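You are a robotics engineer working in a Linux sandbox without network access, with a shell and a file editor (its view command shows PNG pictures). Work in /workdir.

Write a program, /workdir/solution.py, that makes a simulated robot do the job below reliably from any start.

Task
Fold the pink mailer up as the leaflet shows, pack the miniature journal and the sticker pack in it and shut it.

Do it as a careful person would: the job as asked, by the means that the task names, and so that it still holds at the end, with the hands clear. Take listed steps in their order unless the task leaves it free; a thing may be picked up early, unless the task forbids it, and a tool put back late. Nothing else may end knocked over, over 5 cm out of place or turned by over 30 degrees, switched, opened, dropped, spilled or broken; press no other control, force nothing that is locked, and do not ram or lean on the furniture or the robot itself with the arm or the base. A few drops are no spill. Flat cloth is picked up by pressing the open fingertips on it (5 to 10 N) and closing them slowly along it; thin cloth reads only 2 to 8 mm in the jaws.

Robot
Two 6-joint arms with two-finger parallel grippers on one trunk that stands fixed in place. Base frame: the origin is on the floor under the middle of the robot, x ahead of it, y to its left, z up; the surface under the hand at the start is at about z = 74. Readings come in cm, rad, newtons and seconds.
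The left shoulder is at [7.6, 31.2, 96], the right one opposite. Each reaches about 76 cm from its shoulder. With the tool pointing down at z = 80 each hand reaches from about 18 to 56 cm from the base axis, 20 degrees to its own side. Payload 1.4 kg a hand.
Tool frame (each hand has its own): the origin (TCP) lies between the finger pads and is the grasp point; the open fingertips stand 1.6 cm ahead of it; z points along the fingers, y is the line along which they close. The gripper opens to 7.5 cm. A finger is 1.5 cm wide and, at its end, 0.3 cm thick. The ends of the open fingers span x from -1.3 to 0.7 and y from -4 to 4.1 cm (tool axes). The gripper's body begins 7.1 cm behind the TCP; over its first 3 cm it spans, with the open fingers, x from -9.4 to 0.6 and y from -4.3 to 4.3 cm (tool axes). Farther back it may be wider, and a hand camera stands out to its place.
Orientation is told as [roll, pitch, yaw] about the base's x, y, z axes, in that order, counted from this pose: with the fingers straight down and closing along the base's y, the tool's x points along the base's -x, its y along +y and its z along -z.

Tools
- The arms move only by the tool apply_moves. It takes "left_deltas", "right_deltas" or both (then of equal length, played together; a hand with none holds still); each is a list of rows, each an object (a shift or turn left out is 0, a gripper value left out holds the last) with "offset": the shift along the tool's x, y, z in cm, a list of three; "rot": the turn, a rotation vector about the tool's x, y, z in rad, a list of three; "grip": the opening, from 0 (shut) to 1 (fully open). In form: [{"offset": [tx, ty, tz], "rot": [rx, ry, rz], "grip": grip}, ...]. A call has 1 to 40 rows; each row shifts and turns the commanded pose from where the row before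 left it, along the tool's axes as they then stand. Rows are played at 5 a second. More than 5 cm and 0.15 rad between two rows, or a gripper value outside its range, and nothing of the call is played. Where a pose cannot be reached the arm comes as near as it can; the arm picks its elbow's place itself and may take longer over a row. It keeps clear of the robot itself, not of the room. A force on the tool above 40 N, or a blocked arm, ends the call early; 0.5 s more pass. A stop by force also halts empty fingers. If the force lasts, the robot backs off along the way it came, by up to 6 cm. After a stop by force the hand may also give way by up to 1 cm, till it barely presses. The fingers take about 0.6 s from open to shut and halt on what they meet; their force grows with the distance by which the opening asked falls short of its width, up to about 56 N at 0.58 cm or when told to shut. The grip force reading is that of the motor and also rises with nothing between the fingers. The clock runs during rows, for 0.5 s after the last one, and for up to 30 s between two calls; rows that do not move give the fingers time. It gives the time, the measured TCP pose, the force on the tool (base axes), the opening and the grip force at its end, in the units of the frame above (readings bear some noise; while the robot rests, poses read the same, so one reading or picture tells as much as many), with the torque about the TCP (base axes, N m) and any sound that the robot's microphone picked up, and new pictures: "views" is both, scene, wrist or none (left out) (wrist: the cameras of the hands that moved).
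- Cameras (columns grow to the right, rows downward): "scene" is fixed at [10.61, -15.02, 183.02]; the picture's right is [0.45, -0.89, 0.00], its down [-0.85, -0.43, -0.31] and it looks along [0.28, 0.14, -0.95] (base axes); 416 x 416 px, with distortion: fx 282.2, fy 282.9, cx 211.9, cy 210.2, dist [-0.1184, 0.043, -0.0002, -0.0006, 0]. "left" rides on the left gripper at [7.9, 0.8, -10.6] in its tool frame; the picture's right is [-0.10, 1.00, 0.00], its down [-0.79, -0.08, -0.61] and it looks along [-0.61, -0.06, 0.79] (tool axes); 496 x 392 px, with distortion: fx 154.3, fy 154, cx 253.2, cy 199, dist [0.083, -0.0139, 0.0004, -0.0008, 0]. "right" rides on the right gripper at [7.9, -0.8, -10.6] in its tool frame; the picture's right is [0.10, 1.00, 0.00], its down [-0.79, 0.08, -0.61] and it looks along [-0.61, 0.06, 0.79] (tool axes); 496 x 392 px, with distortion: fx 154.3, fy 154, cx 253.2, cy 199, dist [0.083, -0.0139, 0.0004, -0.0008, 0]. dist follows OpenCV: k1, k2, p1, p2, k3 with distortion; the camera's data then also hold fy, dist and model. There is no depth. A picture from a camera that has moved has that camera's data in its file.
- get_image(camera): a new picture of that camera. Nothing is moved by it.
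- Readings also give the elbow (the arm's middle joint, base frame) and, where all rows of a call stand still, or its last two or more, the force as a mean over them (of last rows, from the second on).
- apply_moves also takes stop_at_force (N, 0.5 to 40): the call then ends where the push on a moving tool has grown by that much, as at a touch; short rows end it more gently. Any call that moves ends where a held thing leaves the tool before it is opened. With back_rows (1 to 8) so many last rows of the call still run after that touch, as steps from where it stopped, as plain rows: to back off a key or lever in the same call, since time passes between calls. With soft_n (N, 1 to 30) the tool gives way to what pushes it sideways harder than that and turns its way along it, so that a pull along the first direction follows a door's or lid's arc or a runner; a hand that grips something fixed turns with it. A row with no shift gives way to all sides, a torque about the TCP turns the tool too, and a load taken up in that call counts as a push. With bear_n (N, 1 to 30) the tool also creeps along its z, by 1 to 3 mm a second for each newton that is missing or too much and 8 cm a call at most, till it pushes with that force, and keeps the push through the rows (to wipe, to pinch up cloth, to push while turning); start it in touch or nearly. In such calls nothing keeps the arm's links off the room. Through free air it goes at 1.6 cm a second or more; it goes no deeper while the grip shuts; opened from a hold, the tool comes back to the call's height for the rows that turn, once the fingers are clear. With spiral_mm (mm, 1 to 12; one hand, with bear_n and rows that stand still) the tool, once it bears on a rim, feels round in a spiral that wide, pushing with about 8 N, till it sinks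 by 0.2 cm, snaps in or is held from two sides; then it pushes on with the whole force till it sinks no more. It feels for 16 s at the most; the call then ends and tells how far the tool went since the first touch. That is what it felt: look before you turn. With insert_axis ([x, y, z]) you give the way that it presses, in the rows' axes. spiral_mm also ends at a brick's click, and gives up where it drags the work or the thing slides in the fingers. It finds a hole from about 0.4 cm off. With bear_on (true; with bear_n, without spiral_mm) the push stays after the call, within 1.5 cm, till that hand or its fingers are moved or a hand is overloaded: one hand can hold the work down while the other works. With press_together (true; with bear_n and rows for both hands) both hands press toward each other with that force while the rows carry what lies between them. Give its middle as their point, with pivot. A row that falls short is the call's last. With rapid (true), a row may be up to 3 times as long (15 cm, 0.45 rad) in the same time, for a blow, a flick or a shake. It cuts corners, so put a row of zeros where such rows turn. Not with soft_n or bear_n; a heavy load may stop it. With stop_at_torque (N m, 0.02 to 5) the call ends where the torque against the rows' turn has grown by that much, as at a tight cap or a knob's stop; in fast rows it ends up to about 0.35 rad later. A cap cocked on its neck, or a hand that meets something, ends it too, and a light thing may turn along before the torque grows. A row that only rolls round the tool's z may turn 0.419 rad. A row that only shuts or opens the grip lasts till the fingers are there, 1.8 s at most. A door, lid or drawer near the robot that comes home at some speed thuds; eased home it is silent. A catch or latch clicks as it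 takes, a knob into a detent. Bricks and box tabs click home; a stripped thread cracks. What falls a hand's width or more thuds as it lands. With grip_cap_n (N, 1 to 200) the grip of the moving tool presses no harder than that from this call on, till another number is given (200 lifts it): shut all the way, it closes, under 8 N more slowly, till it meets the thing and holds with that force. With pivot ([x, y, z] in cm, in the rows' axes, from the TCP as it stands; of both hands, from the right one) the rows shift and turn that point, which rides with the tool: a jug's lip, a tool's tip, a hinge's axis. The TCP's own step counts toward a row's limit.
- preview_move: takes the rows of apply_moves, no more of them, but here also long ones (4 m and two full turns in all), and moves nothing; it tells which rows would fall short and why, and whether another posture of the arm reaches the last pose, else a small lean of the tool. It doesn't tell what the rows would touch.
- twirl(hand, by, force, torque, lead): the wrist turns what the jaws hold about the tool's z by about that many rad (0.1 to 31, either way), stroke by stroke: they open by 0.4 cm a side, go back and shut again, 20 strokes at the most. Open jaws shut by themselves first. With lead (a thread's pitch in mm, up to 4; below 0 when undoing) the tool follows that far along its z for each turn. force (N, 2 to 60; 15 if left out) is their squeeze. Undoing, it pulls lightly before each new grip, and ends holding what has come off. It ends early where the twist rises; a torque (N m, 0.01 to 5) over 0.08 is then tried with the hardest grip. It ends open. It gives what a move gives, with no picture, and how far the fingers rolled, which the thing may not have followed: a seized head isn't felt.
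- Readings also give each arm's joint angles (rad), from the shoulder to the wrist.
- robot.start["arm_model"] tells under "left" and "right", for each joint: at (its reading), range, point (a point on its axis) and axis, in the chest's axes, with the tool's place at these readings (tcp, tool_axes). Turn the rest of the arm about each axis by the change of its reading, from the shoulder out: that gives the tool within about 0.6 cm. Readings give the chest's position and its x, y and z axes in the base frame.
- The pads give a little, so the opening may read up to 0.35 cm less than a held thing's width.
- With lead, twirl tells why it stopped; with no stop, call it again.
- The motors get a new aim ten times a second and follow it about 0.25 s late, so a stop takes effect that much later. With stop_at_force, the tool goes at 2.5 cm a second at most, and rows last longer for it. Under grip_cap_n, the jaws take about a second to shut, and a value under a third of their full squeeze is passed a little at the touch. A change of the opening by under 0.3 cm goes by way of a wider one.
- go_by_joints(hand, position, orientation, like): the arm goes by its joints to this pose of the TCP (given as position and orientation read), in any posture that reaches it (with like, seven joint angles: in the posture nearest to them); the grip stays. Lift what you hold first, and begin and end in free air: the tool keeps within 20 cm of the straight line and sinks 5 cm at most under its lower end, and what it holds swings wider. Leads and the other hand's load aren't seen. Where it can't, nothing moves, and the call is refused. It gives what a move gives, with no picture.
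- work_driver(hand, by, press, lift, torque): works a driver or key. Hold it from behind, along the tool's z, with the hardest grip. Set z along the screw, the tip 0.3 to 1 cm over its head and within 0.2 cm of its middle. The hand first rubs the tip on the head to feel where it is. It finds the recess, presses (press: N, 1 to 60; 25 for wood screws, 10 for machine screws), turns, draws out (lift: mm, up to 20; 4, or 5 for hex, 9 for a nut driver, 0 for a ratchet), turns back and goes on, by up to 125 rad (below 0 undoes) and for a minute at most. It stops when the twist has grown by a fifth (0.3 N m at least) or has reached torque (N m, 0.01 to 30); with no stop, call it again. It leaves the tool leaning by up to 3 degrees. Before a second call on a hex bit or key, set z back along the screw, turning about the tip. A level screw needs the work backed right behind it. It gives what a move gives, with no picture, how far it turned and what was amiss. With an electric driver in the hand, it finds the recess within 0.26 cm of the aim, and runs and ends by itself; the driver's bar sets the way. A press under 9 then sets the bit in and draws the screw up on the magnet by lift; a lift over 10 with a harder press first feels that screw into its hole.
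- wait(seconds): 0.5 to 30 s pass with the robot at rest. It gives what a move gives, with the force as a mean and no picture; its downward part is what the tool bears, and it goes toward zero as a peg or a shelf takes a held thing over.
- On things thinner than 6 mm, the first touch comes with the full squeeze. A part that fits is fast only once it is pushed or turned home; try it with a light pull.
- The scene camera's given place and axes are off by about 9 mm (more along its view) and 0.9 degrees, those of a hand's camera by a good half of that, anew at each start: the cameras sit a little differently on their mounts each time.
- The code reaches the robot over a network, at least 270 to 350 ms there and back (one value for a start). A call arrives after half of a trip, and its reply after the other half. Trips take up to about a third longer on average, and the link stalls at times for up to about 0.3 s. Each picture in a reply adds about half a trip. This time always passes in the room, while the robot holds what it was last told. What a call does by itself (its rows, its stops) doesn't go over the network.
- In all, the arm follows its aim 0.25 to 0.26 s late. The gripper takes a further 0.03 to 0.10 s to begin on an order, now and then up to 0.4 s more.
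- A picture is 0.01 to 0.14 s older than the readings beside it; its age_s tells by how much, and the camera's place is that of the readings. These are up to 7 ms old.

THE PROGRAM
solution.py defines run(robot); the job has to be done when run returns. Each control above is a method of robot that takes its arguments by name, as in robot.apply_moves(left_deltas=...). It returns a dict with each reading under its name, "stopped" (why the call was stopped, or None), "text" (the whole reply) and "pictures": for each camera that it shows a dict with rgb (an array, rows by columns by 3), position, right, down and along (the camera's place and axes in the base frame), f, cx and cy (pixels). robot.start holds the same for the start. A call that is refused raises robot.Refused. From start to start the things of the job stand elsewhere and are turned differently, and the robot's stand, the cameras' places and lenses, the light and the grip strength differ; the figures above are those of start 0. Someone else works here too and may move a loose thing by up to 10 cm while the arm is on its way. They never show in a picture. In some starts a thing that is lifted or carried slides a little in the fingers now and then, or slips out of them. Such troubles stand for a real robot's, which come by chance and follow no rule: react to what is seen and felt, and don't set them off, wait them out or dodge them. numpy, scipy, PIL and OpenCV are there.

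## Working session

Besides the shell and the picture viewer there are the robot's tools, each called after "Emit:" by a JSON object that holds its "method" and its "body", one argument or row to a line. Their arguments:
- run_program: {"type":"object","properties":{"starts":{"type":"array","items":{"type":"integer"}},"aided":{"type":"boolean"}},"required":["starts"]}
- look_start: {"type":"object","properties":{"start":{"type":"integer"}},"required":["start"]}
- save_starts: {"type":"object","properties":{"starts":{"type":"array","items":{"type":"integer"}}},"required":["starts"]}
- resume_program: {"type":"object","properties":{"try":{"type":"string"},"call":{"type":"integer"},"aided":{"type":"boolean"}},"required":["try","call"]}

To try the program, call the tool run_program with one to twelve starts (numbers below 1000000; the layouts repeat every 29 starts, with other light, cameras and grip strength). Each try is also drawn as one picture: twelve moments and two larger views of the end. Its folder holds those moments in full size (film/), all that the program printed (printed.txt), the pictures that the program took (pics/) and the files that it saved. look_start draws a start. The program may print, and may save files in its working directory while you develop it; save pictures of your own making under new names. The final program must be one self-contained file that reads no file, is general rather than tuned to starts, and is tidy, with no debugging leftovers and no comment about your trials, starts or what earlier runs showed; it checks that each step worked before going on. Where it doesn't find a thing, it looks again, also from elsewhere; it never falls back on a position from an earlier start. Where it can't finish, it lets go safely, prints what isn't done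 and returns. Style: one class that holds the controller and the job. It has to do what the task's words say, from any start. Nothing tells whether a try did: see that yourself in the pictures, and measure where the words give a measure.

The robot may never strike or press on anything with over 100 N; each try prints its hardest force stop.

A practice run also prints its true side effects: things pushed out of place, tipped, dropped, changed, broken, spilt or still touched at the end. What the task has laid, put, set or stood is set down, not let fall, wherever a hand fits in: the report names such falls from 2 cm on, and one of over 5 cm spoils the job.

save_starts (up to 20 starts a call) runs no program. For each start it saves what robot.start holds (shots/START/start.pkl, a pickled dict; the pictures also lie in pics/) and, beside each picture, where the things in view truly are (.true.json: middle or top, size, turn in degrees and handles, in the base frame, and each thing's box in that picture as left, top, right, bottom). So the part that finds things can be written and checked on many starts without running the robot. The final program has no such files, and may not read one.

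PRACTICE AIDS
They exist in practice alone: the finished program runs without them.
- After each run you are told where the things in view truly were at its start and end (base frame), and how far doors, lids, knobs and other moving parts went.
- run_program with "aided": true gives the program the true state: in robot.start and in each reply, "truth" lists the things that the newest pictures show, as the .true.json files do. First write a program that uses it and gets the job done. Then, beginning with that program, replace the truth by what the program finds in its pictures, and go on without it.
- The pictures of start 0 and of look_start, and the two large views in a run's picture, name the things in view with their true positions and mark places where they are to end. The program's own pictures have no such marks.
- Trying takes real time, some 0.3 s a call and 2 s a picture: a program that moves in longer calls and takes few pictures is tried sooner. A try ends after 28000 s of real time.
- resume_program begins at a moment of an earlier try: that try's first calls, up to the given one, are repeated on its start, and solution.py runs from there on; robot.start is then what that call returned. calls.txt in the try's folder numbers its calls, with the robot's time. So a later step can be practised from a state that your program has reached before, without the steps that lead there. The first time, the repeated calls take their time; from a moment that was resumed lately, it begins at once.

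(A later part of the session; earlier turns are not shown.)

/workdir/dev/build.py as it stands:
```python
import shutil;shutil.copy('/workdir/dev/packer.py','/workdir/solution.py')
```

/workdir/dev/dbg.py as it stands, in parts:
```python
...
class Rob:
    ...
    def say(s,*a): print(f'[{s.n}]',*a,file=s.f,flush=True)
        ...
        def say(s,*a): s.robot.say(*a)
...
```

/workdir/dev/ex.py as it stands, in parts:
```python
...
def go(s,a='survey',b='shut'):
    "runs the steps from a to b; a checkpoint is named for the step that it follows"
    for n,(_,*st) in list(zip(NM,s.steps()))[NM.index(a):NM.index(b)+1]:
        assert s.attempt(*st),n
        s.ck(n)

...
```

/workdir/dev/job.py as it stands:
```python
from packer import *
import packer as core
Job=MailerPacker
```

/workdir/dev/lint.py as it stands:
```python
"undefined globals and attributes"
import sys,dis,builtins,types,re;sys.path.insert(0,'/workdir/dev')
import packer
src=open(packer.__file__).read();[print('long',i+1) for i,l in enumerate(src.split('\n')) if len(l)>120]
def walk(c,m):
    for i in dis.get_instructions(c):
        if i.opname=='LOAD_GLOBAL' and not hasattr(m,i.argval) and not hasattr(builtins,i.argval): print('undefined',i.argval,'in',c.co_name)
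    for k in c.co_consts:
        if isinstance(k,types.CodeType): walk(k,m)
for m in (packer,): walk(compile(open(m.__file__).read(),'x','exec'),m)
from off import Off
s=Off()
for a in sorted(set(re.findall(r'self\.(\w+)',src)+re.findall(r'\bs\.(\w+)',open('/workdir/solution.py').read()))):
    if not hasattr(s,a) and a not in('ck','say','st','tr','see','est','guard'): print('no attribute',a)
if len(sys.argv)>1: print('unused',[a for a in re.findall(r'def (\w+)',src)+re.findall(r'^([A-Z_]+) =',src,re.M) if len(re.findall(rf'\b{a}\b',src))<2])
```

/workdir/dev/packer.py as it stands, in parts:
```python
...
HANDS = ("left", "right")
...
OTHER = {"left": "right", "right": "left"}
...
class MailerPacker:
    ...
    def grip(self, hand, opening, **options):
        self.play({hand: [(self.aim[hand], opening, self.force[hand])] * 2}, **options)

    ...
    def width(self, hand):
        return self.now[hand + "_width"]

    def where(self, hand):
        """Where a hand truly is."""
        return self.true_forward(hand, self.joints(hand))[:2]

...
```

```bash
cd /workdir; cat >> dev/ex.py <<'E'

def ticket(tag):
    import os
    for k in range(99):
        try: os.mkdir(f'/tmp/ticket_{tag}_{k}');return k
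        except FileExistsError: pass

def slider(s,k):
    "one fault in the first try of each side: the holder's grip is loosened for a moment, or an ear is left out"
    import traceback
    fn,n=[('fold_ear',2),('fold_ear',6),('fold_ear',8),('roll_side',5),('roll_side',9),('skip',-1),('skip',1),('roll_side',11),('fold_ear',4),('seat_tabs',1)][k%10]
    old=s.move;cnt={h:0 for h in HANDS};done=set();s.say('FAULT',fn,n)
    def move(h,*st,**o):
        if traceback.extract_stack()[-2].name==fn and h not in done and s.width(OTHER[h])>.1 and s.opening[OTHER[h]]==0:
            cnt[h]+=1
            if cnt[h]==n:
                done.add(h);g=OTHER[h];p=s.where(g)[0];s.grip(g,0,grip_cap_n=1);s.grip(g,0);s.grip(g,0,grip_cap_n=200);s.say('TROUBLE forced slide',h,fn,n,s.where(g)[0]-p)
        old(h,*st,**o)
    s.move=move
    oe=s.__class__.fold_ear
    def fe(self,h,end):
        if fn=='skip' and end==n and h not in done: done.add(h);s.say('TROUBLE forced skip',h,n);return
        oe(self,h,end)
    s.__class__.fold_ear=fe
E
dev/F <<'E'
def exp(s): slider(s,ticket('a'));go(s,'survey','sideR')
E
```

```text
(no output)
```

Emit:
{"method": "run_program", "body": {
  "starts": [140,136,137,138,139,141,142,143,144,145],
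  "aided": true
}}

```text
start 140: the program ran to its end; ended at 822 s after 324 calls; force stops 0; side effects: none; picture: runs/118_start140/film.png
truly, at the start (base frame, cm): pink mailer middle [46.6, 14.2, 74.1], turned -157.0 degrees; miniature journal middle [43.5, 35.7, 74.9], turned -124.0 degrees; pink mailer inside top [46.8, 13.8, 74.3], turned -157.0 degrees; sticker pack middle [41.0, -27.1, 74.8], turned 163.0 degrees; pink mailer right inner wall middle [28.9, 6.6, 74.1], turned to -0.0 degrees (shut 90.0, open 0.0); pink mailer right back ear middle [38.9, 1.4, 74.1], turned to 0.0 degrees (shut 90.0, open 0.0); pink mailer right wall top middle [31.9, 7.9, 74.1], turned to -0.0 degrees (shut 90.0, open 0.0); pink mailer right lid wing middle [43.6, -6.3, 74.1], turned to 0.0 degrees (shut 90.0, open 0.0); pink mailer right outer wall middle [34.9, 9.2, 74.1], turned to -0.0 degrees (shut 90.0, open 0.0); pink mailer right front ear middle [32.1, 17.5, 74.1], turned to -0.0 degrees (shut 90.0, open 0.0); pink mailer back wall middle [50.1, 6.1, 74.1], turned to -0.0 degrees (shut 90.0, open 0.0); pink mailer lid middle [53.5, -1.9, 74.1], turned to -0.0 degrees (shut 90.0, open 0.0); pink mailer tuck flap middle [56.8, -9.6, 74.1], turned to -0.0 degrees (shut 90.0, open 0.0); pink mailer front wall middle [43.2, 22.3, 74.1], turned to 0.0 degrees (shut 90.0, open 0.0); pink mailer left lid wing middle [63.6, 2.2, 74.1], turned to 0.0 degrees (shut 90.0, open 0.0); pink mailer left back ear middle [61.2, 10.9, 74.1], turned to 0.0 degrees (shut 90.0, open 0.0)
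truly, at the end (base frame, cm): pink mailer middle [39.6, -0.3, 74.1], turned -89.0 degrees; miniature journal middle [42.9, 44.2, 74.9], turned -88.0 degrees; pink mailer inside top [40.0, -0.3, 74.3], turned -89.0 degrees; sticker pack middle [43.3, -41.6, 74.8], turned 90.0 degrees; pink mailer right wall top middle [39.7, -9.8, 80.0], turned to 91.2 degrees (shut 90.0, open 0.0); pink mailer right lid wing middle [46.6, -11.1, 85.9], turned to 0.2 degrees (shut 90.0, open 0.0); pink mailer right outer wall middle [39.7, -10.1, 77.1], turned to 89.5 degrees (shut 90.0, open 0.0); pink mailer left wall top middle [39.5, 9.3, 80.0], turned to 90.8 degrees (shut 90.0, open 0.0); pink mailer left lid wing middle [45.9, 10.6, 85.9], turned to 13.0 degrees (shut 90.0, open 0.0); pink mailer left outer wall middle [39.5, 9.6, 77.1], turned to 89.5 degrees (shut 90.0, open 0.0); pink mailer left inner wall middle [39.5, 8.9, 77.1], turned to 88.5 degrees (shut 90.0, open 0.0)
truly, parts that move: pink mailer right inner wall turns from 90 (shut) to 0 (open) degrees: -0 at the start, -0 to 109.4 on the way, 88.1 at the end; pink mailer right back ear turns from 90 (shut) to 0 (open) degrees: 0 at the start, -10 to 169.3 on the way, 89.5 at the end; pink mailer right wall top turns from 90 (shut) to 0 (open) degrees: -0 at the start, -0 to 92.1 on the way, 91.2 at the end; pink mailer right lid wing turns from 90 (shut) to 0 (open) degrees: 0 at the start, 0 to 0.3 on the way, 0.2 at the end; pink mailer right outer wall turns from 90 (shut) to 0 (open) degrees: -0 at the start, -0.1 to 90.5 on the way, 89.5 at the end; pink mailer right front ear turns from 90 (shut) to 0 (open) degrees: -0 at the start, -12.1 to 141.3 on the way, 89.5 at the end; pink mailer back wall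 turns from 90 (shut) to 0 (open) degrees: -0 at the start, -0.8 to 111 on the way, 84.8 at the end; pink mailer lid turns from 90 (shut) to 0 (open) degrees: -0 at the start, -0 to 14.3 on the way, 0.3 at the end

start 136: the program ran to its end; ended at 886 s after 364 calls; force stops 0; side effects: none; picture: runs/118_start136/film.png
truly, at the start (base frame, cm): pink mailer middle [41.9, 11.4, 74.1], turned -149.0 degrees; miniature journal middle [30.5, 33.4, 74.9], turned -1.0 degrees; pink mailer inside top [42.1, 11.1, 74.3], turned -149.0 degrees; sticker pack middle [35.3, -18.4, 74.8], turned 173.0 degrees; pink mailer front wall middle [37.4, 19.0, 74.1], turned to 0.0 degrees (shut 90.0, open 0.0); pink mailer right front ear middle [27.1, 12.7, 74.1], turned to -0.0 degrees (shut 90.0, open 0.0); pink mailer right inner wall middle [25.4, 1.5, 74.1], turned to 0.0 degrees (shut 90.0, open 0.0); pink mailer right wall top middle [28.2, 3.2, 74.1], turned to 0.0 degrees (shut 90.0, open 0.0); pink mailer right outer wall middle [31.0, 4.9, 74.1], turned to -0.0 degrees (shut 90.0, open 0.0); pink mailer left front ear middle [47.8, 25.2, 74.1], turned to -0.0 degrees (shut 90.0, open 0.0); pink mailer right back ear middle [36.1, -2.3, 74.1], turned to 0.0 degrees (shut 90.0, open 0.0); pink mailer left outer wall middle [52.9, 18.0, 74.1], turned to -0.0 degrees (shut 90.0, open 0.0); pink mailer right lid wing middle [41.7, -9.3, 74.1], turned to 0.0 degrees (shut 90.0, open 0.0); pink mailer left wall top middle [55.7, 19.7, 74.1], turned to 0.0 degrees (shut 90.0, open 0.0); pink mailer back wall middle [46.5, 3.8, 74.1], turned to -0.0 degrees (shut 90.0, open 0.0); pink mailer left inner wall middle [58.5, 21.4, 74.1], turned to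 0.0 degrees (shut 90.0, open 0.0)
truly, at the end (base frame, cm): pink mailer middle [38.6, -1.5, 74.1], turned -90.0 degrees; miniature journal middle [42.7, 48.3, 74.9], turned -92.0 degrees; pink mailer inside top [39.0, -1.5, 74.3], turned -90.0 degrees; sticker pack middle [39.9, -43.2, 74.8], turned 86.0 degrees; pink mailer left lid wing middle [44.9, 9.4, 85.9], turned to 14.0 degrees (shut 90.0, open 0.0); pink mailer right wall top middle [38.7, -11.0, 80.0], turned to 91.1 degrees (shut 90.0, open 0.0); pink mailer left wall top middle [38.5, 8.1, 80.0], turned to 91.6 degrees (shut 90.0, open 0.0); pink mailer right lid wing middle [45.6, -12.3, 85.9], turned to 0.3 degrees (shut 90.0, open 0.0); pink mailer left outer wall middle [38.5, 8.4, 77.1], turned to 89.5 degrees (shut 90.0, open 0.0); pink mailer right outer wall middle [38.7, -11.3, 77.1], turned to 89.5 degrees (shut 90.0, open 0.0); pink mailer left inner wall middle [38.5, 7.7, 77.1], turned to 87.7 degrees (shut 90.0, open 0.0)
truly, parts that move: pink mailer front wall turns from 90 (shut) to 0 (open) degrees: 0 at the start, 0 to 140.7 on the way, 85 at the end; pink mailer right front ear turns from 90 (shut) to 0 (open) degrees: -0 at the start, -12.4 to 141.9 on the way, 89.5 at the end; pink mailer right inner wall turns from 90 (shut) to 0 (open) degrees: 0 at the start, 0 to 111.5 on the way, 88.2 at the end; pink mailer right wall top turns from 90 (shut) to 0 (open) degrees: 0 at the start, 0 to 93.8 on the way, 91.1 at the end; pink mailer right outer wall turns from 90 (shut) to 0 (open) degrees: -0 at the start, -0.1 to 90.7 on the way, 89.5 at the end; pink mailer left front ear turns from 90 (shut) to 0 (open) degrees: -0 at the start, -12.4 to 141.5 on the way, 89.5 at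 the end; pink mailer right back ear turns from 90 (shut) to 0 (open) degrees: 0 at the start, -7.9 to 170.7 on the way, 88.1 at the end; pink mailer left outer wall turns from 90 (shut) to 0 (open) degrees: -0 at the start, -0.2 to 90.5 on the way, 89.5 at the end
Trouble: the tray has slid in the left hand.

start 137: the program ran to its end; ended at 810 s after 328 calls; force stops 0; side effects: none; picture: runs/118_start137/film.png
truly, at the start (base frame, cm): pink mailer middle [48.1, -1.0, 74.1], turned -55.0 degrees; miniature journal middle [48.6, 37.7, 74.9], turned -69.0 degrees; pink mailer inside top [48.4, -0.7, 74.3], turned -55.0 degrees; sticker pack middle [37.0, -28.1, 74.8], turned -89.0 degrees; pink mailer left inner wall middle [37.0, 14.9, 74.1], turned to 0.0 degrees (shut 90.0, open 0.0); pink mailer left wall top middle [38.9, 12.2, 74.1], turned to 0.0 degrees (shut 90.0, open 0.0); pink mailer left front ear middle [34.0, 4.0, 74.1], turned to -0.0 degrees (shut 90.0, open 0.0); pink mailer left outer wall middle [40.8, 9.5, 74.1], turned to -0.0 degrees (shut 90.0, open 0.0); pink mailer left back ear middle [48.3, 13.9, 74.1], turned to 0.0 degrees (shut 90.0, open 0.0); pink mailer front wall middle [40.9, -6.0, 74.1], turned to 0.0 degrees (shut 90.0, open 0.0); pink mailer back wall middle [55.4, 4.1, 74.1], turned to -0.0 degrees (shut 90.0, open 0.0); pink mailer left lid wing middle [56.3, 18.1, 74.1], turned to 0.0 degrees (shut 90.0, open 0.0); pink mailer right front ear middle [47.9, -15.9, 74.1], turned to -0.0 degrees (shut 90.0, open 0.0); pink mailer lid middle [62.5, 9.1, 74.1], turned to -0.0 degrees (shut 90.0, open 0.0); pink mailer right outer wall middle [55.5, -11.5, 74.1], turned to -0.0 degrees (shut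 90.0, open 0.0); pink mailer right wall top middle [57.3, -14.1, 74.1], turned to 0.0 degrees (shut 90.0, open 0.0)
truly, at the end (base frame, cm): pink mailer middle [39.2, -0.8, 74.1], turned -89.0 degrees; miniature journal middle [42.7, 43.3, 74.9], turned -90.0 degrees; pink mailer inside top [39.6, -0.8, 74.3], turned -89.0 degrees; sticker pack middle [41.3, -42.7, 74.8], turned -90.0 degrees; pink mailer left lid wing middle [45.3, 10.1, 85.9], turned to 13.8 degrees (shut 90.0, open 0.0); pink mailer right wall top middle [39.3, -10.3, 80.0], turned to 92.6 degrees (shut 90.0, open 0.0); pink mailer left wall top middle [39.0, 8.7, 80.0], turned to 92.2 degrees (shut 90.0, open 0.0); pink mailer right lid wing middle [46.2, -11.5, 85.9], turned to 0.4 degrees (shut 90.0, open 0.0); pink mailer left outer wall middle [39.0, 9.1, 77.1], turned to 89.5 degrees (shut 90.0, open 0.0); pink mailer right inner wall middle [39.3, -9.9, 77.1], turned to 86.7 degrees (shut 90.0, open 0.0); pink mailer left inner wall middle [39.0, 8.4, 77.1], turned to 87.1 degrees (shut 90.0, open 0.0)
truly, parts that move: pink mailer left inner wall turns from 90 (shut) to 0 (open) degrees: 0 at the start, -0.1 to 112.1 on the way, 87.1 at the end; pink mailer left wall top turns from 90 (shut) to 0 (open) degrees: 0 at the start, 0 to 93.4 on the way, 92.2 at the end; pink mailer left front ear turns from 90 (shut) to 0 (open) degrees: -0 at the start, -10.9 to 141 on the way, 89.5 at the end; pink mailer left outer wall turns from 90 (shut) to 0 (open) degrees: -0 at the start, -0 to 90.4 on the way, 89.5 at the end; pink mailer left back ear turns from 90 (shut) to 0 (open) degrees: 0 at the start, -9.2 to 154 on the way, 89.5 at the end; pink mailer front wall turns from 90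 (shut) to 0 (open) degrees: 0 at the start, 0 to 140 on the way, 85.9 at the end; pink mailer back wall turns from 90 (shut) to 0 (open) degrees: -0 at the start, -0.6 to 110.7 on the way, 85 at the end; pink mailer left lid wing turns from 90 (shut) to 0 (open) degrees: 0 at the start, 0 to 29 on the way, 13.8 at the end

start 138: the program ran to its end; ended at 854 s after 348 calls; force stops 0; side effects: none; picture: runs/118_start138/film.png
truly, at the start (base frame, cm): pink mailer middle [35.2, -16.9, 74.1], turned -53.0 degrees; miniature journal middle [39.7, 18.7, 74.9], turned -74.0 degrees; pink mailer inside top [35.5, -16.7, 74.3], turned -53.0 degrees; sticker pack middle [28.0, -37.6, 74.8], turned -175.0 degrees; pink mailer left inner wall middle [23.7, -1.4, 74.1], turned to 0.0 degrees (shut 90.0, open 0.0); pink mailer left wall top middle [25.6, -4.0, 74.1], turned to 0.0 degrees (shut 90.0, open 0.0); pink mailer left outer wall middle [27.6, -6.6, 74.1], turned to -0.0 degrees (shut 90.0, open 0.0); pink mailer left back ear middle [35.0, -2.0, 74.1], turned to 0.0 degrees (shut 90.0, open 0.0); pink mailer left front ear middle [21.0, -12.4, 74.1], turned to -0.0 degrees (shut 90.0, open 0.0); pink mailer left lid wing middle [42.9, 2.4, 74.1], turned to 0.0 degrees (shut 90.0, open 0.0); pink mailer back wall middle [42.3, -11.6, 74.1], turned to -0.0 degrees (shut 90.0, open 0.0); pink mailer right front ear middle [35.4, -31.8, 74.1], turned to -0.0 degrees (shut 90.0, open 0.0); pink mailer front wall middle [28.1, -22.2, 74.1], turned to 0.0 degrees (shut 90.0, open 0.0); pink mailer lid middle [49.3, -6.4, 74.1], turned to -0.0 degrees (shut 90.0, open 0.0); pink mailer right outer wall middle [42.8, -27.2, 74.1], turned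 to -0.0 degrees (shut 90.0, open 0.0); pink mailer right wall top middle [44.8, -29.8, 74.1], turned to 0.0 degrees (shut 90.0, open 0.0)
truly, at the end (base frame, cm): pink mailer middle [39.4, -0.8, 74.1], turned -89.0 degrees; miniature journal middle [42.2, 43.5, 74.9], turned -90.0 degrees; pink mailer inside top [39.8, -0.8, 74.3], turned -89.0 degrees; sticker pack middle [41.6, -42.3, 74.8], turned -90.0 degrees; pink mailer right wall top middle [39.6, -10.4, 80.0], turned to 91.7 degrees (shut 90.0, open 0.0); pink mailer left lid wing middle [45.6, 10.1, 85.9], turned to 13.5 degrees (shut 90.0, open 0.0); pink mailer left wall top middle [39.2, 8.7, 80.0], turned to 92.0 degrees (shut 90.0, open 0.0); pink mailer right lid wing middle [46.5, -11.6, 85.9], turned to 0.4 degrees (shut 90.0, open 0.0); pink mailer right outer wall middle [39.6, -10.7, 77.1], turned to 89.5 degrees (shut 90.0, open 0.0); pink mailer left outer wall middle [39.2, 9.0, 77.1], turned to 89.5 degrees (shut 90.0, open 0.0); pink mailer left inner wall middle [39.2, 8.3, 77.1], turned to 87.3 degrees (shut 90.0, open 0.0); leaflet middle [65.6, -42.4, 87.3], turned -106.0 degrees
truly, parts that move: pink mailer left inner wall turns from 90 (shut) to 0 (open) degrees: 0 at the start, 0 to 111.4 on the way, 87.3 at the end; pink mailer left wall top turns from 90 (shut) to 0 (open) degrees: 0 at the start, 0 to 96 on the way, 92 at the end; pink mailer left outer wall turns from 90 (shut) to 0 (open) degrees: -0 at the start, -0 to 90.4 on the way, 89.5 at the end; pink mailer left back ear turns from 90 (shut) to 0 (open) degrees: 0 at the start, -11.7 to 157.5 on the way, 89.5 at the end; pink mailer left front ear turns from 90 (shut) to 0 (open) degrees: -0 at the start, -13.4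 to 141.5 on the way, 89.5 at the end; pink mailer left lid wing turns from 90 (shut) to 0 (open) degrees: 0 at the start, 0 to 28.5 on the way, 13.5 at the end; pink mailer back wall turns from 90 (shut) to 0 (open) degrees: -0 at the start, -0.5 to 141.6 on the way, 85 at the end; pink mailer right front ear turns from 90 (shut) to 0 (open) degrees: -0 at the start, -13.4 to 142.6 on the way, 89.5 at the end
Trouble: one of the left ears still stands out.
Trouble: one of the right ears still stands out.

start 139: the program ran to its end; ended at 996 s after 416 calls; force stops 0; side effects: none; picture: runs/118_start139/film.png
truly, at the start (base frame, cm): pink mailer middle [51.5, 2.1, 74.1], turned 8.0 degrees; miniature journal middle [32.0, 47.2, 74.9], turned 40.0 degrees; pink mailer inside top [51.4, 2.5, 74.3], turned 8.0 degrees; sticker pack middle [43.4, -35.8, 74.8], turned 7.0 degrees; pink mailer left front ear middle [40.6, -8.1, 74.1], turned to -0.0 degrees (shut 90.0, open 0.0); pink mailer left inner wall middle [32.3, -0.4, 74.1], turned to 0.0 degrees (shut 90.0, open 0.0); pink mailer left wall top middle [35.5, 0.0, 74.1], turned to 0.0 degrees (shut 90.0, open 0.0); pink mailer left outer wall middle [38.8, 0.4, 74.1], turned to -0.0 degrees (shut 90.0, open 0.0); pink mailer front wall middle [52.6, -6.6, 74.1], turned to 0.0 degrees (shut 90.0, open 0.0); pink mailer left back ear middle [38.3, 9.2, 74.1], turned to 0.0 degrees (shut 90.0, open 0.0); pink mailer left lid wing middle [38.4, 18.2, 74.1], turned to 0.0 degrees (shut 90.0, open 0.0); pink mailer back wall middle [50.3, 10.9, 74.1], turned to -0.0 degrees (shut 90.0, open 0.0); pink mailer lid middle [49.1, 19.5, 74.1], turned to -0.0 degrees (shut 90.0, open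 0.0); pink mailer right front ear middle [64.6, -4.9, 74.1], turned to -0.0 degrees (shut 90.0, open 0.0); pink mailer tuck flap middle [48.0, 27.8, 74.1], turned to -0.0 degrees (shut 90.0, open 0.0); pink mailer right outer wall middle [64.1, 3.8, 74.1], turned to -0.0 degrees (shut 90.0, open 0.0)
truly, at the end (base frame, cm): pink mailer middle [39.5, 0.8, 74.1], turned -86.0 degrees; miniature journal middle [40.7, 45.0, 74.9], turned -88.0 degrees; pink mailer inside top [39.9, 0.8, 74.3], turned -86.0 degrees; sticker pack middle [43.6, -40.4, 74.8], turned -88.0 degrees; pink mailer right front ear middle [36.7, -9.0, 77.1], turned to 89.5 degrees (shut 90.0, open 0.0); pink mailer right wall top middle [40.2, -8.7, 80.0], turned to 91.8 degrees (shut 90.0, open 0.0); pink mailer left lid wing middle [45.2, 12.0, 85.9], turned to 14.1 degrees (shut 90.0, open 0.0); pink mailer left wall top middle [38.9, 10.3, 80.0], turned to 91.7 degrees (shut 90.0, open 0.0); pink mailer right lid wing middle [47.1, -9.6, 85.9], turned to 0.3 degrees (shut 90.0, open 0.0); pink mailer left outer wall middle [38.9, 10.6, 77.1], turned to 89.5 degrees (shut 90.0, open 0.0); pink mailer right inner wall middle [40.2, -8.4, 77.1], turned to 87.5 degrees (shut 90.0, open 0.0)
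truly, parts that move: pink mailer left front ear turns from 90 (shut) to 0 (open) degrees: -0 at the start, -11.6 to 140.7 on the way, 89.5 at the end; pink mailer left inner wall turns from 90 (shut) to 0 (open) degrees: 0 at the start, -0.9 to 111.6 on the way, 87.6 at the end; pink mailer left wall top turns from 90 (shut) to 0 (open) degrees: 0 at the start, -0.9 to 97.9 on the way, 91.7 at the end; pink mailer left outer wall turns from 90 (shut) to 0 (open) degrees: -0 at the start, -0.1 to 90.4 on the way, 89.5 at the end; pink mailer front wall turns from 90 (shut) to 0 (open) degrees: 0 at the start, 0 to 140.4 on the way, 87 at the end; pink mailer left back ear turns from 90 (shut) to 0 (open) degrees: 0 at the start, -12 to 155.2 on the way, 89.5 at the end; pink mailer left lid wing turns from 90 (shut) to 0 (open) degrees: 0 at the start, 0 to 29.9 on the way, 14.1 at the end; pink mailer back wall turns from 90 (shut) to 0 (open) degrees: -0 at the start, -0.5 to 111 on the way, 84.9 at the end
Trouble: one of the left ears still stands out.
Trouble: one of the right ears still stands out.

start 141: the program ran to its end; ended at 841 s after 341 calls; force stops 0; side effects: none; picture: runs/118_start141/film.png
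truly, at the start (base frame, cm): pink mailer middle [47.8, 11.6, 74.1], turned -173.0 degrees; miniature journal middle [42.5, 31.3, 74.9], turned -128.0 degrees; pink mailer inside top [47.9, 11.2, 74.3], turned -173.0 degrees; sticker pack middle [37.3, -22.1, 74.8], turned -98.0 degrees; pink mailer right lid wing middle [39.0, -7.2, 74.1], turned to 0.0 degrees (shut 90.0, open 0.0); pink mailer right back ear middle [36.8, 1.5, 74.1], turned to 0.0 degrees (shut 90.0, open 0.0); pink mailer right inner wall middle [28.6, 9.3, 74.1], turned to -0.0 degrees (shut 90.0, open 0.0); pink mailer right wall top middle [31.8, 9.7, 74.1], turned to -0.0 degrees (shut 90.0, open 0.0); pink mailer right outer wall middle [35.1, 10.1, 74.1], turned to -0.0 degrees (shut 90.0, open 0.0); pink mailer lid middle [49.8, -5.9, 74.1], turned to -0.0 degrees (shut 90.0, open 0.0); pink mailer back wall middle [48.8, 2.7, 74.1], turned to -0.0 degrees (shut 90.0, open 0.0); pink mailer tuck flap middle [50.8, -14.1, 74.1], turned to -0.0 degrees (shut 90.0, open 0.0); pink mailer right front ear middle [34.8, 18.8, 74.1], turned to -0.0 degrees (shut 90.0, open 0.0); pink mailer front wall middle [46.8, 20.3, 74.1], turned to 0.0 degrees (shut 90.0, open 0.0); pink mailer left lid wing middle [60.6, -4.7, 74.1], turned to 0.0 degrees (shut 90.0, open 0.0); pink mailer left back ear middle [60.8, 4.3, 74.1], turned to 0.0 degrees (shut 90.0, open 0.0)
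truly, at the end (base frame, cm): pink mailer middle [39.1, -0.3, 74.1], turned -87.0 degrees; miniature journal middle [42.6, 44.1, 74.9], turned -89.0 degrees; pink mailer inside top [39.5, -0.3, 74.3], turned -87.0 degrees; sticker pack middle [42.3, -41.8, 74.8], turned -90.0 degrees; pink mailer right front ear middle [36.1, -10.0, 77.1], turned to 89.5 degrees (shut 90.0, open 0.0); pink mailer left lid wing middle [45.0, 10.8, 85.9], turned to 12.6 degrees (shut 90.0, open 0.0); pink mailer right wall top middle [39.5, -9.9, 80.0], turned to 91.2 degrees (shut 90.0, open 0.0); pink mailer left wall top middle [38.6, 9.2, 80.0], turned to 91.9 degrees (shut 90.0, open 0.0); pink mailer right lid wing middle [46.5, -10.9, 85.9], turned to 0.2 degrees (shut 90.0, open 0.0); pink mailer left outer wall middle [38.6, 9.5, 77.1], turned to 89.5 degrees (shut 90.0, open 0.0); pink mailer right inner wall middle [39.5, -9.5, 77.1], turned to 88.1 degrees (shut 90.0, open 0.0); pink mailer left inner wall middle [38.6, 8.8, 77.1], turned to 87.4 degrees (shut 90.0, open 0.0)
truly, parts that move: pink mailer right lid wing turns from 90 (shut) to 0 (open) degrees: 0 at the start, 0 to 0.2 on the way, 0.2 at the end; pink mailer right back ear turns from 90 (shut) to 0 (open) degrees: 0 at the start, -9.7 to 163.3 on the way, 89.5 at the end; pink mailer right inner wall turns from 90 (shut) to 0 (open) degrees: -0 at the start, -0 to 111.7 on the way, 88.1 at the end; pink mailer right wall top turns from 90 (shut) to 0 (open) degrees: -0 at the start, -0 to 93.2 on the way, 91.2 at the end; pink mailer right outer wall turns from 90 (shut) to 0 (open) degrees: -0 at the start, -0.1 to 90.5 on the way, 89.5 at the end; pink mailer lid turns from 90 (shut) to 0 (open) degrees: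 -0 at the start, -0 to 13.5 on the way, 0.2 at the end; pink mailer back wall turns from 90 (shut) to 0 (open) degrees: -0 at the start, -0.5 to 111.2 on the way, 85 at the end; pink mailer tuck flap turns from 90 (shut) to 0 (open) degrees: -0 at the start, -0 to 0.1 on the way, 0 at the end

start 142: the program ran to its end; ended at 834 s after 357 calls; force stops 0; side effects: none; picture: runs/118_start142/film.png
truly, at the start (base frame, cm): pink mailer middle [44.6, -0.7, 74.1], turned -56.0 degrees; miniature journal middle [42.0, 27.1, 74.9], turned 132.0 degrees; pink mailer inside top [45.0, -0.5, 74.3], turned -56.0 degrees; sticker pack middle [56.2, -33.2, 74.8], turned 163.0 degrees; pink mailer left front ear middle [30.6, 4.4, 74.1], turned to -0.0 degrees (shut 90.0, open 0.0); pink mailer left wall top middle [35.5, 12.6, 74.1], turned to 0.0 degrees (shut 90.0, open 0.0); pink mailer left outer wall middle [37.4, 9.9, 74.1], turned to -0.0 degrees (shut 90.0, open 0.0); pink mailer left inner wall middle [33.7, 15.2, 74.1], turned to 0.0 degrees (shut 90.0, open 0.0); pink mailer left back ear middle [45.0, 14.2, 74.1], turned to 0.0 degrees (shut 90.0, open 0.0); pink mailer front wall middle [37.4, -5.7, 74.1], turned to 0.0 degrees (shut 90.0, open 0.0); pink mailer right front ear middle [44.3, -15.6, 74.1], turned to -0.0 degrees (shut 90.0, open 0.0); pink mailer back wall middle [52.0, 4.3, 74.1], turned to -0.0 degrees (shut 90.0, open 0.0); pink mailer left lid wing middle [53.1, 18.3, 74.1], turned to 0.0 degrees (shut 90.0, open 0.0); pink mailer right outer wall middle [51.9, -11.3, 74.1], turned to -0.0 degrees (shut 90.0, open 0.0); pink mailer right wall top middle [53.7, -14.0, 74.1], turned to 0.0 degrees (shut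 90.0, open 0.0); pink mailer lid middle [59.1, 9.2, 74.1], turned to -0.0 degrees (shut 90.0, open 0.0)
truly, at the end (base frame, cm): pink mailer middle [39.6, -0.3, 74.1], turned -88.0 degrees; miniature journal middle [41.8, 44.2, 74.9], turned 92.0 degrees; pink mailer inside top [40.0, -0.3, 74.3], turned -88.0 degrees; sticker pack middle [42.4, -41.1, 74.8], turned -59.0 degrees; pink mailer right wall top middle [40.0, -9.8, 80.0], turned to 93.0 degrees (shut 90.0, open 0.0); pink mailer right lid wing middle [46.9, -10.9, 85.9], turned to 0.5 degrees (shut 90.0, open 0.0); pink mailer left lid wing middle [45.6, 10.8, 85.9], turned to 13.5 degrees (shut 90.0, open 0.0); pink mailer left wall top middle [39.3, 9.2, 80.0], turned to 91.5 degrees (shut 90.0, open 0.0); pink mailer right inner wall middle [40.0, -9.4, 77.1], turned to 86.3 degrees (shut 90.0, open 0.0); pink mailer left outer wall middle [39.3, 9.6, 77.1], turned to 89.5 degrees (shut 90.0, open 0.0)
truly, parts that move: pink mailer left front ear turns from 90 (shut) to 0 (open) degrees: -0 at the start, -10.5 to 141.9 on the way, 89.5 at the end; pink mailer left wall top turns from 90 (shut) to 0 (open) degrees: 0 at the start, 0 to 92.7 on the way, 91.5 at the end; pink mailer left outer wall turns from 90 (shut) to 0 (open) degrees: -0 at the start, -0.1 to 90.4 on the way, 89.5 at the end; pink mailer left inner wall turns from 90 (shut) to 0 (open) degrees: 0 at the start, 0 to 110.7 on the way, 87.8 at the end; pink mailer left back ear turns from 90 (shut) to 0 (open) degrees: 0 at the start, -10.1 to 156.3 on the way, 89.5 at the end; pink mailer front wall turns from 90 (shut) to 0 (open) degrees: 0 at the start, 0 to 139.8 on the way, 86.3 at the end; pink mailer right front ear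 turns from 90 (shut) to 0 (open) degrees: -0 at the start, -10.5 to 141.7 on the way, 89.5 at the end; pink mailer back wall turns from 90 (shut) to 0 (open) degrees: -0 at the start, -0.5 to 111.3 on the way, 85.1 at the end
Trouble: the tray has slid in the left hand.

start 143: the program ran to its end; ended at 852 s after 360 calls; force stops 0; side effects: none; picture: runs/118_start143/film.png
truly, at the start (base frame, cm): pink mailer middle [43.8, -5.7, 74.1], turned -54.0 degrees; miniature journal middle [37.8, 27.7, 74.9], turned 101.0 degrees; pink mailer inside top [44.2, -5.5, 74.3], turned -54.0 degrees; sticker pack middle [37.1, -34.4, 74.8], turned 58.0 degrees; pink mailer left inner wall middle [32.4, 9.9, 74.1], turned to 0.0 degrees (shut 90.0, open 0.0); pink mailer left wall top middle [34.3, 7.3, 74.1], turned to 0.0 degrees (shut 90.0, open 0.0); pink mailer left outer wall middle [36.3, 4.6, 74.1], turned to -0.0 degrees (shut 90.0, open 0.0); pink mailer left back ear middle [43.7, 9.2, 74.1], turned to 0.0 degrees (shut 90.0, open 0.0); pink mailer left front ear middle [29.6, -1.1, 74.1], turned to -0.0 degrees (shut 90.0, open 0.0); pink mailer left lid wing middle [51.7, 13.5, 74.1], turned to 0.0 degrees (shut 90.0, open 0.0); pink mailer right front ear middle [43.9, -20.6, 74.1], turned to -0.0 degrees (shut 90.0, open 0.0); pink mailer front wall middle [36.7, -10.9, 74.1], turned to 0.0 degrees (shut 90.0, open 0.0); pink mailer back wall middle [51.0, -0.5, 74.1], turned to -0.0 degrees (shut 90.0, open 0.0); pink mailer right outer wall middle [51.4, -16.0, 74.1], turned to -0.0 degrees (shut 90.0, open 0.0); pink mailer right wall top middle [53.3, -18.7, 74.1], turned to 0.0 degrees (shut 90.0, open 0.0); pink mailer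 lid middle [58.0, 4.6, 74.1], turned to -0.0 degrees (shut 90.0, open 0.0)
truly, at the end (base frame, cm): pink mailer middle [40.8, 0.1, 74.1], turned -88.0 degrees; miniature journal middle [43.3, 44.5, 74.9], turned 91.0 degrees; pink mailer inside top [41.2, 0.1, 74.3], turned -88.0 degrees; sticker pack middle [44.5, -41.4, 74.8], turned 92.0 degrees; pink mailer right wall top middle [41.2, -9.4, 80.0], turned to 92.7 degrees (shut 90.0, open 0.0); pink mailer right lid wing middle [48.1, -10.5, 85.9], turned to 0.3 degrees (shut 90.0, open 0.0); pink mailer left lid wing middle [46.8, 11.1, 85.9], turned to 13.3 degrees (shut 90.0, open 0.0); pink mailer left wall top middle [40.4, 9.6, 80.0], turned to 92.8 degrees (shut 90.0, open 0.0); pink mailer right outer wall middle [41.2, -9.8, 77.1], turned to 89.5 degrees (shut 90.0, open 0.0); pink mailer left outer wall middle [40.4, 9.9, 77.1], turned to 89.5 degrees (shut 90.0, open 0.0); pink mailer left inner wall middle [40.5, 9.2, 77.1], turned to 86.5 degrees (shut 90.0, open 0.0)
truly, parts that move: pink mailer left inner wall turns from 90 (shut) to 0 (open) degrees: 0 at the start, -0.8 to 109.3 on the way, 86.5 at the end; pink mailer left wall top turns from 90 (shut) to 0 (open) degrees: 0 at the start, -0.8 to 97.9 on the way, 92.8 at the end; pink mailer left outer wall turns from 90 (shut) to 0 (open) degrees: -0 at the start, -0.4 to 90.4 on the way, 89.5 at the end; pink mailer left back ear turns from 90 (shut) to 0 (open) degrees: 0 at the start, -10.8 to 155 on the way, 89.5 at the end; pink mailer left front ear turns from 90 (shut) to 0 (open) degrees: -0 at the start, -17.1 to 142 on the way, 89.5 at the end; pink mailer left lid wing turns from 90 (shut) to 0 (open) degrees: 0 at the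 start, 0 to 28.7 on the way, 13.3 at the end; pink mailer right front ear turns from 90 (shut) to 0 (open) degrees: -0 at the start, -17.1 to 141.2 on the way, 89.5 at the end; pink mailer front wall turns from 90 (shut) to 0 (open) degrees: 0 at the start, 0 to 142.5 on the way, 86.8 at the end
Trouble: the tray has slid in the right hand.

start 144: the program ran to its end; ended at 768 s after 325 calls; force stops 0; side effects: none; picture: runs/118_start144/film.png
truly, at the start (base frame, cm): pink mailer middle [44.7, 1.8, 74.1], turned -83.0 degrees; miniature journal middle [44.5, 45.1, 74.9], turned -84.0 degrees; pink mailer inside top [45.1, 1.8, 74.3], turned -83.0 degrees; sticker pack middle [32.1, -39.2, 74.8], turned -132.0 degrees; pink mailer right front ear middle [37.4, -11.2, 74.1], turned to -0.0 degrees (shut 90.0, open 0.0); pink mailer front wall middle [35.9, 0.8, 74.1], turned to 0.0 degrees (shut 90.0, open 0.0); pink mailer right outer wall middle [46.2, -10.9, 74.1], turned to -0.0 degrees (shut 90.0, open 0.0); pink mailer right wall top middle [46.5, -14.2, 74.1], turned to 0.0 degrees (shut 90.0, open 0.0); pink mailer left front ear middle [34.6, 12.8, 74.1], turned to -0.0 degrees (shut 90.0, open 0.0); pink mailer right inner wall middle [46.9, -17.4, 74.1], turned to 0.0 degrees (shut 90.0, open 0.0); pink mailer left outer wall middle [43.2, 14.5, 74.1], turned to -0.0 degrees (shut 90.0, open 0.0); pink mailer right back ear middle [54.7, -9.2, 74.1], turned to 0.0 degrees (shut 90.0, open 0.0); pink mailer back wall middle [53.5, 2.8, 74.1], turned to -0.0 degrees (shut 90.0, open 0.0); pink mailer left wall top middle [42.9, 17.8, 74.1], turned to 0.0 degrees (shut 90.0, open 0.0); pink mailer left inner wall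 middle [42.5, 21.0, 74.1], turned to 0.0 degrees (shut 90.0, open 0.0); pink mailer left back ear middle [52.0, 14.8, 74.1], turned to 0.0 degrees (shut 90.0, open 0.0)
truly, at the end (base frame, cm): pink mailer middle [38.3, -0.6, 74.1], turned -89.0 degrees; miniature journal middle [41.3, 43.6, 74.9], turned -90.0 degrees; sticker pack middle [41.3, -41.6, 74.8], turned -89.0 degrees; pink mailer left lid wing middle [44.5, 10.3, 85.9], turned to 13.1 degrees (shut 90.0, open 0.0); pink mailer left wall top middle [38.1, 8.9, 80.0], turned to 91.9 degrees (shut 90.0, open 0.0); pink mailer right outer wall middle [38.5, -10.5, 77.1], turned to 89.5 degrees (shut 90.0, open 0.0); pink mailer left outer wall middle [38.1, 9.2, 77.1], turned to 89.5 degrees (shut 90.0, open 0.0); pink mailer left inner wall middle [38.1, 8.5, 77.1], turned to 87.5 degrees (shut 90.0, open 0.0)
truly, parts that move: pink mailer right front ear turns from 90 (shut) to 0 (open) degrees: -0 at the start, -14.4 to 142.6 on the way, 89.5 at the end; pink mailer front wall turns from 90 (shut) to 0 (open) degrees: 0 at the start, 0 to 141.7 on the way, 86.3 at the end; pink mailer right outer wall turns from 90 (shut) to 0 (open) degrees: -0 at the start, -0.1 to 90.5 on the way, 89.5 at the end; pink mailer right wall top turns from 90 (shut) to 0 (open) degrees: 0 at the start, 0 to 93.1 on the way, 90.4 at the end; pink mailer left front ear turns from 90 (shut) to 0 (open) degrees: -0 at the start, -14.4 to 141.8 on the way, 89.5 at the end; pink mailer right inner wall turns from 90 (shut) to 0 (open) degrees: 0 at the start, 0 to 112.2 on the way, 88.9 at the end; pink mailer left outer wall turns from 90 (shut) to 0 (open) degrees: -0 at the start, -0.4 to 90.4 on the way, 89.5 at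 the end; pink mailer right back ear turns from 90 (shut) to 0 (open) degrees: 0 at the start, -10 to 167.9 on the way, 89.5 at the end

start 145: the program ran to its end; ended at 822 s after 343 calls; force stops 0; side effects: none; picture: runs/118_start145/film.png
truly, at the start (base frame, cm): pink mailer middle [35.0, 1.2, 74.1], turned -55.0 degrees; miniature journal middle [53.3, 29.2, 74.9], turned 120.0 degrees; pink mailer inside top [35.3, 1.4, 74.3], turned -55.0 degrees; sticker pack middle [38.1, -25.6, 74.8], turned -54.0 degrees; pink mailer left lid wing middle [43.3, 20.2, 74.1], turned to 0.0 degrees (shut 90.0, open 0.0); pink mailer right front ear middle [34.7, -13.8, 74.1], turned to -0.0 degrees (shut 90.0, open 0.0); pink mailer left inner wall middle [24.0, 17.0, 74.1], turned to 0.0 degrees (shut 90.0, open 0.0); pink mailer left back ear middle [35.2, 16.1, 74.1], turned to 0.0 degrees (shut 90.0, open 0.0); pink mailer right inner wall middle [46.0, -14.7, 74.1], turned to 0.0 degrees (shut 90.0, open 0.0)
truly, at the end (base frame, cm): pink mailer middle [39.1, 0.4, 74.1], turned -87.0 degrees; miniature journal middle [42.3, 44.2, 74.9], turned 91.0 degrees; pink mailer inside top [39.5, 0.4, 74.3], turned -87.0 degrees; sticker pack middle [42.9, -41.5, 74.8], turned -90.0 degrees; pink mailer left lid wing middle [44.7, 11.5, 85.9], turned to 13.1 degrees (shut 90.0, open 0.0); pink mailer left wall top middle [38.6, 9.9, 80.0], turned to 92.0 degrees (shut 90.0, open 0.0); pink mailer right wall top middle [39.6, -9.1, 80.0], turned to 92.6 degrees (shut 90.0, open 0.0); pink mailer right lid wing middle [46.3, -10.1, 85.9], turned to 0.3 degrees (shut 90.0, open 0.0); pink mailer left outer wall middle [38.6, 10.2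, 77.1], turned to 89.5 degrees (shut 90.0, open 0.0); pink mailer right outer wall middle [39.6, -9.5, 77.1], turned to 89.5 degrees (shut 90.0, open 0.0); pink mailer left inner wall middle [38.7, 9.5, 77.1], turned to 87.3 degrees (shut 90.0, open 0.0)
truly, parts that move: pink mailer left lid wing turns from 90 (shut) to 0 (open) degrees: 0 at the start, 0 to 28.4 on the way, 13.1 at the end; pink mailer right front ear turns from 90 (shut) to 0 (open) degrees: -0 at the start, -10.9 to 142.2 on the way, 89.5 at the end; pink mailer left inner wall turns from 90 (shut) to 0 (open) degrees: 0 at the start, 0 to 112 on the way, 87.3 at the end; pink mailer left back ear turns from 90 (shut) to 0 (open) degrees: 0 at the start, -9.2 to 156.8 on the way, 89.5 at the end; pink mailer right inner wall turns from 90 (shut) to 0 (open) degrees: 0 at the start, 0 to 111.5 on the way, 86.7 at the end; pink mailer left wall top turns from 90 (shut) to 0 (open) degrees: 0 at the start, 0 to 93.2 on the way, 92 at the end; pink mailer left outer wall turns from 90 (shut) to 0 (open) degrees: -0 at the start, -0.2 to 90.4 on the way, 89.5 at the end; pink mailer right wall top turns from 90 (shut) to 0 (open) degrees: 0 at the start, 0 to 94.2 on the way, 92.6 at the end
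```

```bash
cd /workdir; cp dev/packer_110.py solution.py; for d in $(ls -d runs/118_*); do echo == $d; grep -E "FAULT|TROUBLE|EXC|CK (lock|sideR)|TEXT.*(force|thud)" $d/log.txt | sed -E 's/ real [0-9]+.*//' | cut -c1-170; done
```

```text
== runs/118_start136
[0] FAULT roll_side 9
[245] TROUBLE forced slide left roll_side 9 [ 0.02  0.   -0.1 ]
[256] CK lockL t 622.6
[304] TROUBLE forced slide right roll_side 9 [-0.39  0.07 -0.99]
[305] TROUBLE the tray has slid in the left hand ['build_side:614', 'while_held:661']
[348] CK lockR t 840.4
[362] CK sideR t 875.0
== runs/118_start137
[0] FAULT fold_ear 4
[220] TROUBLE forced slide left fold_ear 4 [-0.05 -0.1  -0.05]
[255] CK lockL t 613.9
[283] TROUBLE forced slide right fold_ear 4 [-0.09 -0.03 -0.01]
[312] CK lockR t 763.9
[326] CK sideR t 798.8
== runs/118_start138
[0] FAULT skip -1
[196] TROUBLE forced skip left -1
[205] TROUBLE one of the left ears still stands out ['build_side:609', 'fold_ears:678']
[255] CK lockL t 617.5
[275] TROUBLE forced skip right -1
[284] TROUBLE one of the right ears still stands out ['build_side:609', 'fold_ears:678']
[332] CK lockR t 809.1
[346] CK sideR t 843.6
== runs/118_start139
[0] FAULT skip 1
[270] TROUBLE forced skip left 1
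[273] TROUBLE one of the left ears still stands out ['build_side:609', 'fold_ears:678']
[323] CK lockL t 764.2
[349] TROUBLE forced skip right 1
[352] TROUBLE one of the right ears still stands out ['build_side:609', 'fold_ears:678']
[400] CK lockR t 951.4
[414] CK sideR t 985.3
== runs/118_start140
[0] FAULT fold_ear 2
[209] TROUBLE forced slide left fold_ear 2 [-0.81 -0.78 -0.43]
[251] CK lockL t 623.7
[276] TROUBLE forced slide right fold_ear 2 [ 0.04  0.05 -0.07]
[308] CK lockR t 776.0
[322] CK sideR t 811.1
== runs/118_start141
[0] FAULT seat_tabs 1
[261] TROUBLE forced slide left seat_tabs 1 [-0.06 -0.15 -0.29]
[269] CK lockL t 647.5
[318] TROUBLE forced slide right seat_tabs 1 [-0.75  0.01 -1.43]
[325] CK lockR t 795.7
[339] CK sideR t 830.5
== runs/118_start142
[0] FAULT roll_side 5
[232] TROUBLE forced slide left roll_side 5 [-0.11 -0.28 -0.22]
[248] CK lockL t 574.6
[292] TROUBLE forced slide right roll_side 5 [-0.63  0.28 -1.3 ]
[297] TROUBLE the tray has slid in the left hand ['build_side:614', 'while_held:661']
[341] CK lockR t 790.6
[355] CK sideR t 824.0
== runs/118_start143
[0] FAULT fold_ear 6
[231] TROUBLE forced slide left fold_ear 6 [-0.91 -1.35 -0.59]
[235] TROUBLE the tray has slid in the right hand ['build_side:609', 'fold_ears:668', 'while_held:661']
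[285] CK lockL t 659.6
[316] TROUBLE forced slide right fold_ear 6 [ 0.02 -0.02  0.05]
[344] CK lockR t 807.2
[358] CK sideR t 841.3
== runs/118_start144
[0] FAULT roll_side 11
[247] TROUBLE forced slide left roll_side 11 [-0.04 -0.05 -0.23]
[256] CK lockL t 583.6
[309] CK lockR t 724.5
[323] CK sideR t 757.8
== runs/118_start145
[0] FAULT fold_ear 8
[243] TROUBLE forced slide left fold_ear 8 [-0.03 -0.12 -0.12]
[270] CK lockL t 629.1
[304] TROUBLE forced slide right fold_ear 8 [-0.13  0.02 -0.55]
[327] CK lockR t 777.0
[341] CK sideR t 811.0
```

```bash
cd /workdir; python3 dev/lint.py 1; python3 dev/build.py; cp dev/packer.py dev/packer_119.py; cmp solution.py dev/packer_119.py && echo clean; wc -l solution.py
```

```text
unused ['__init__', 'run']
clean
1890 solution.py
```

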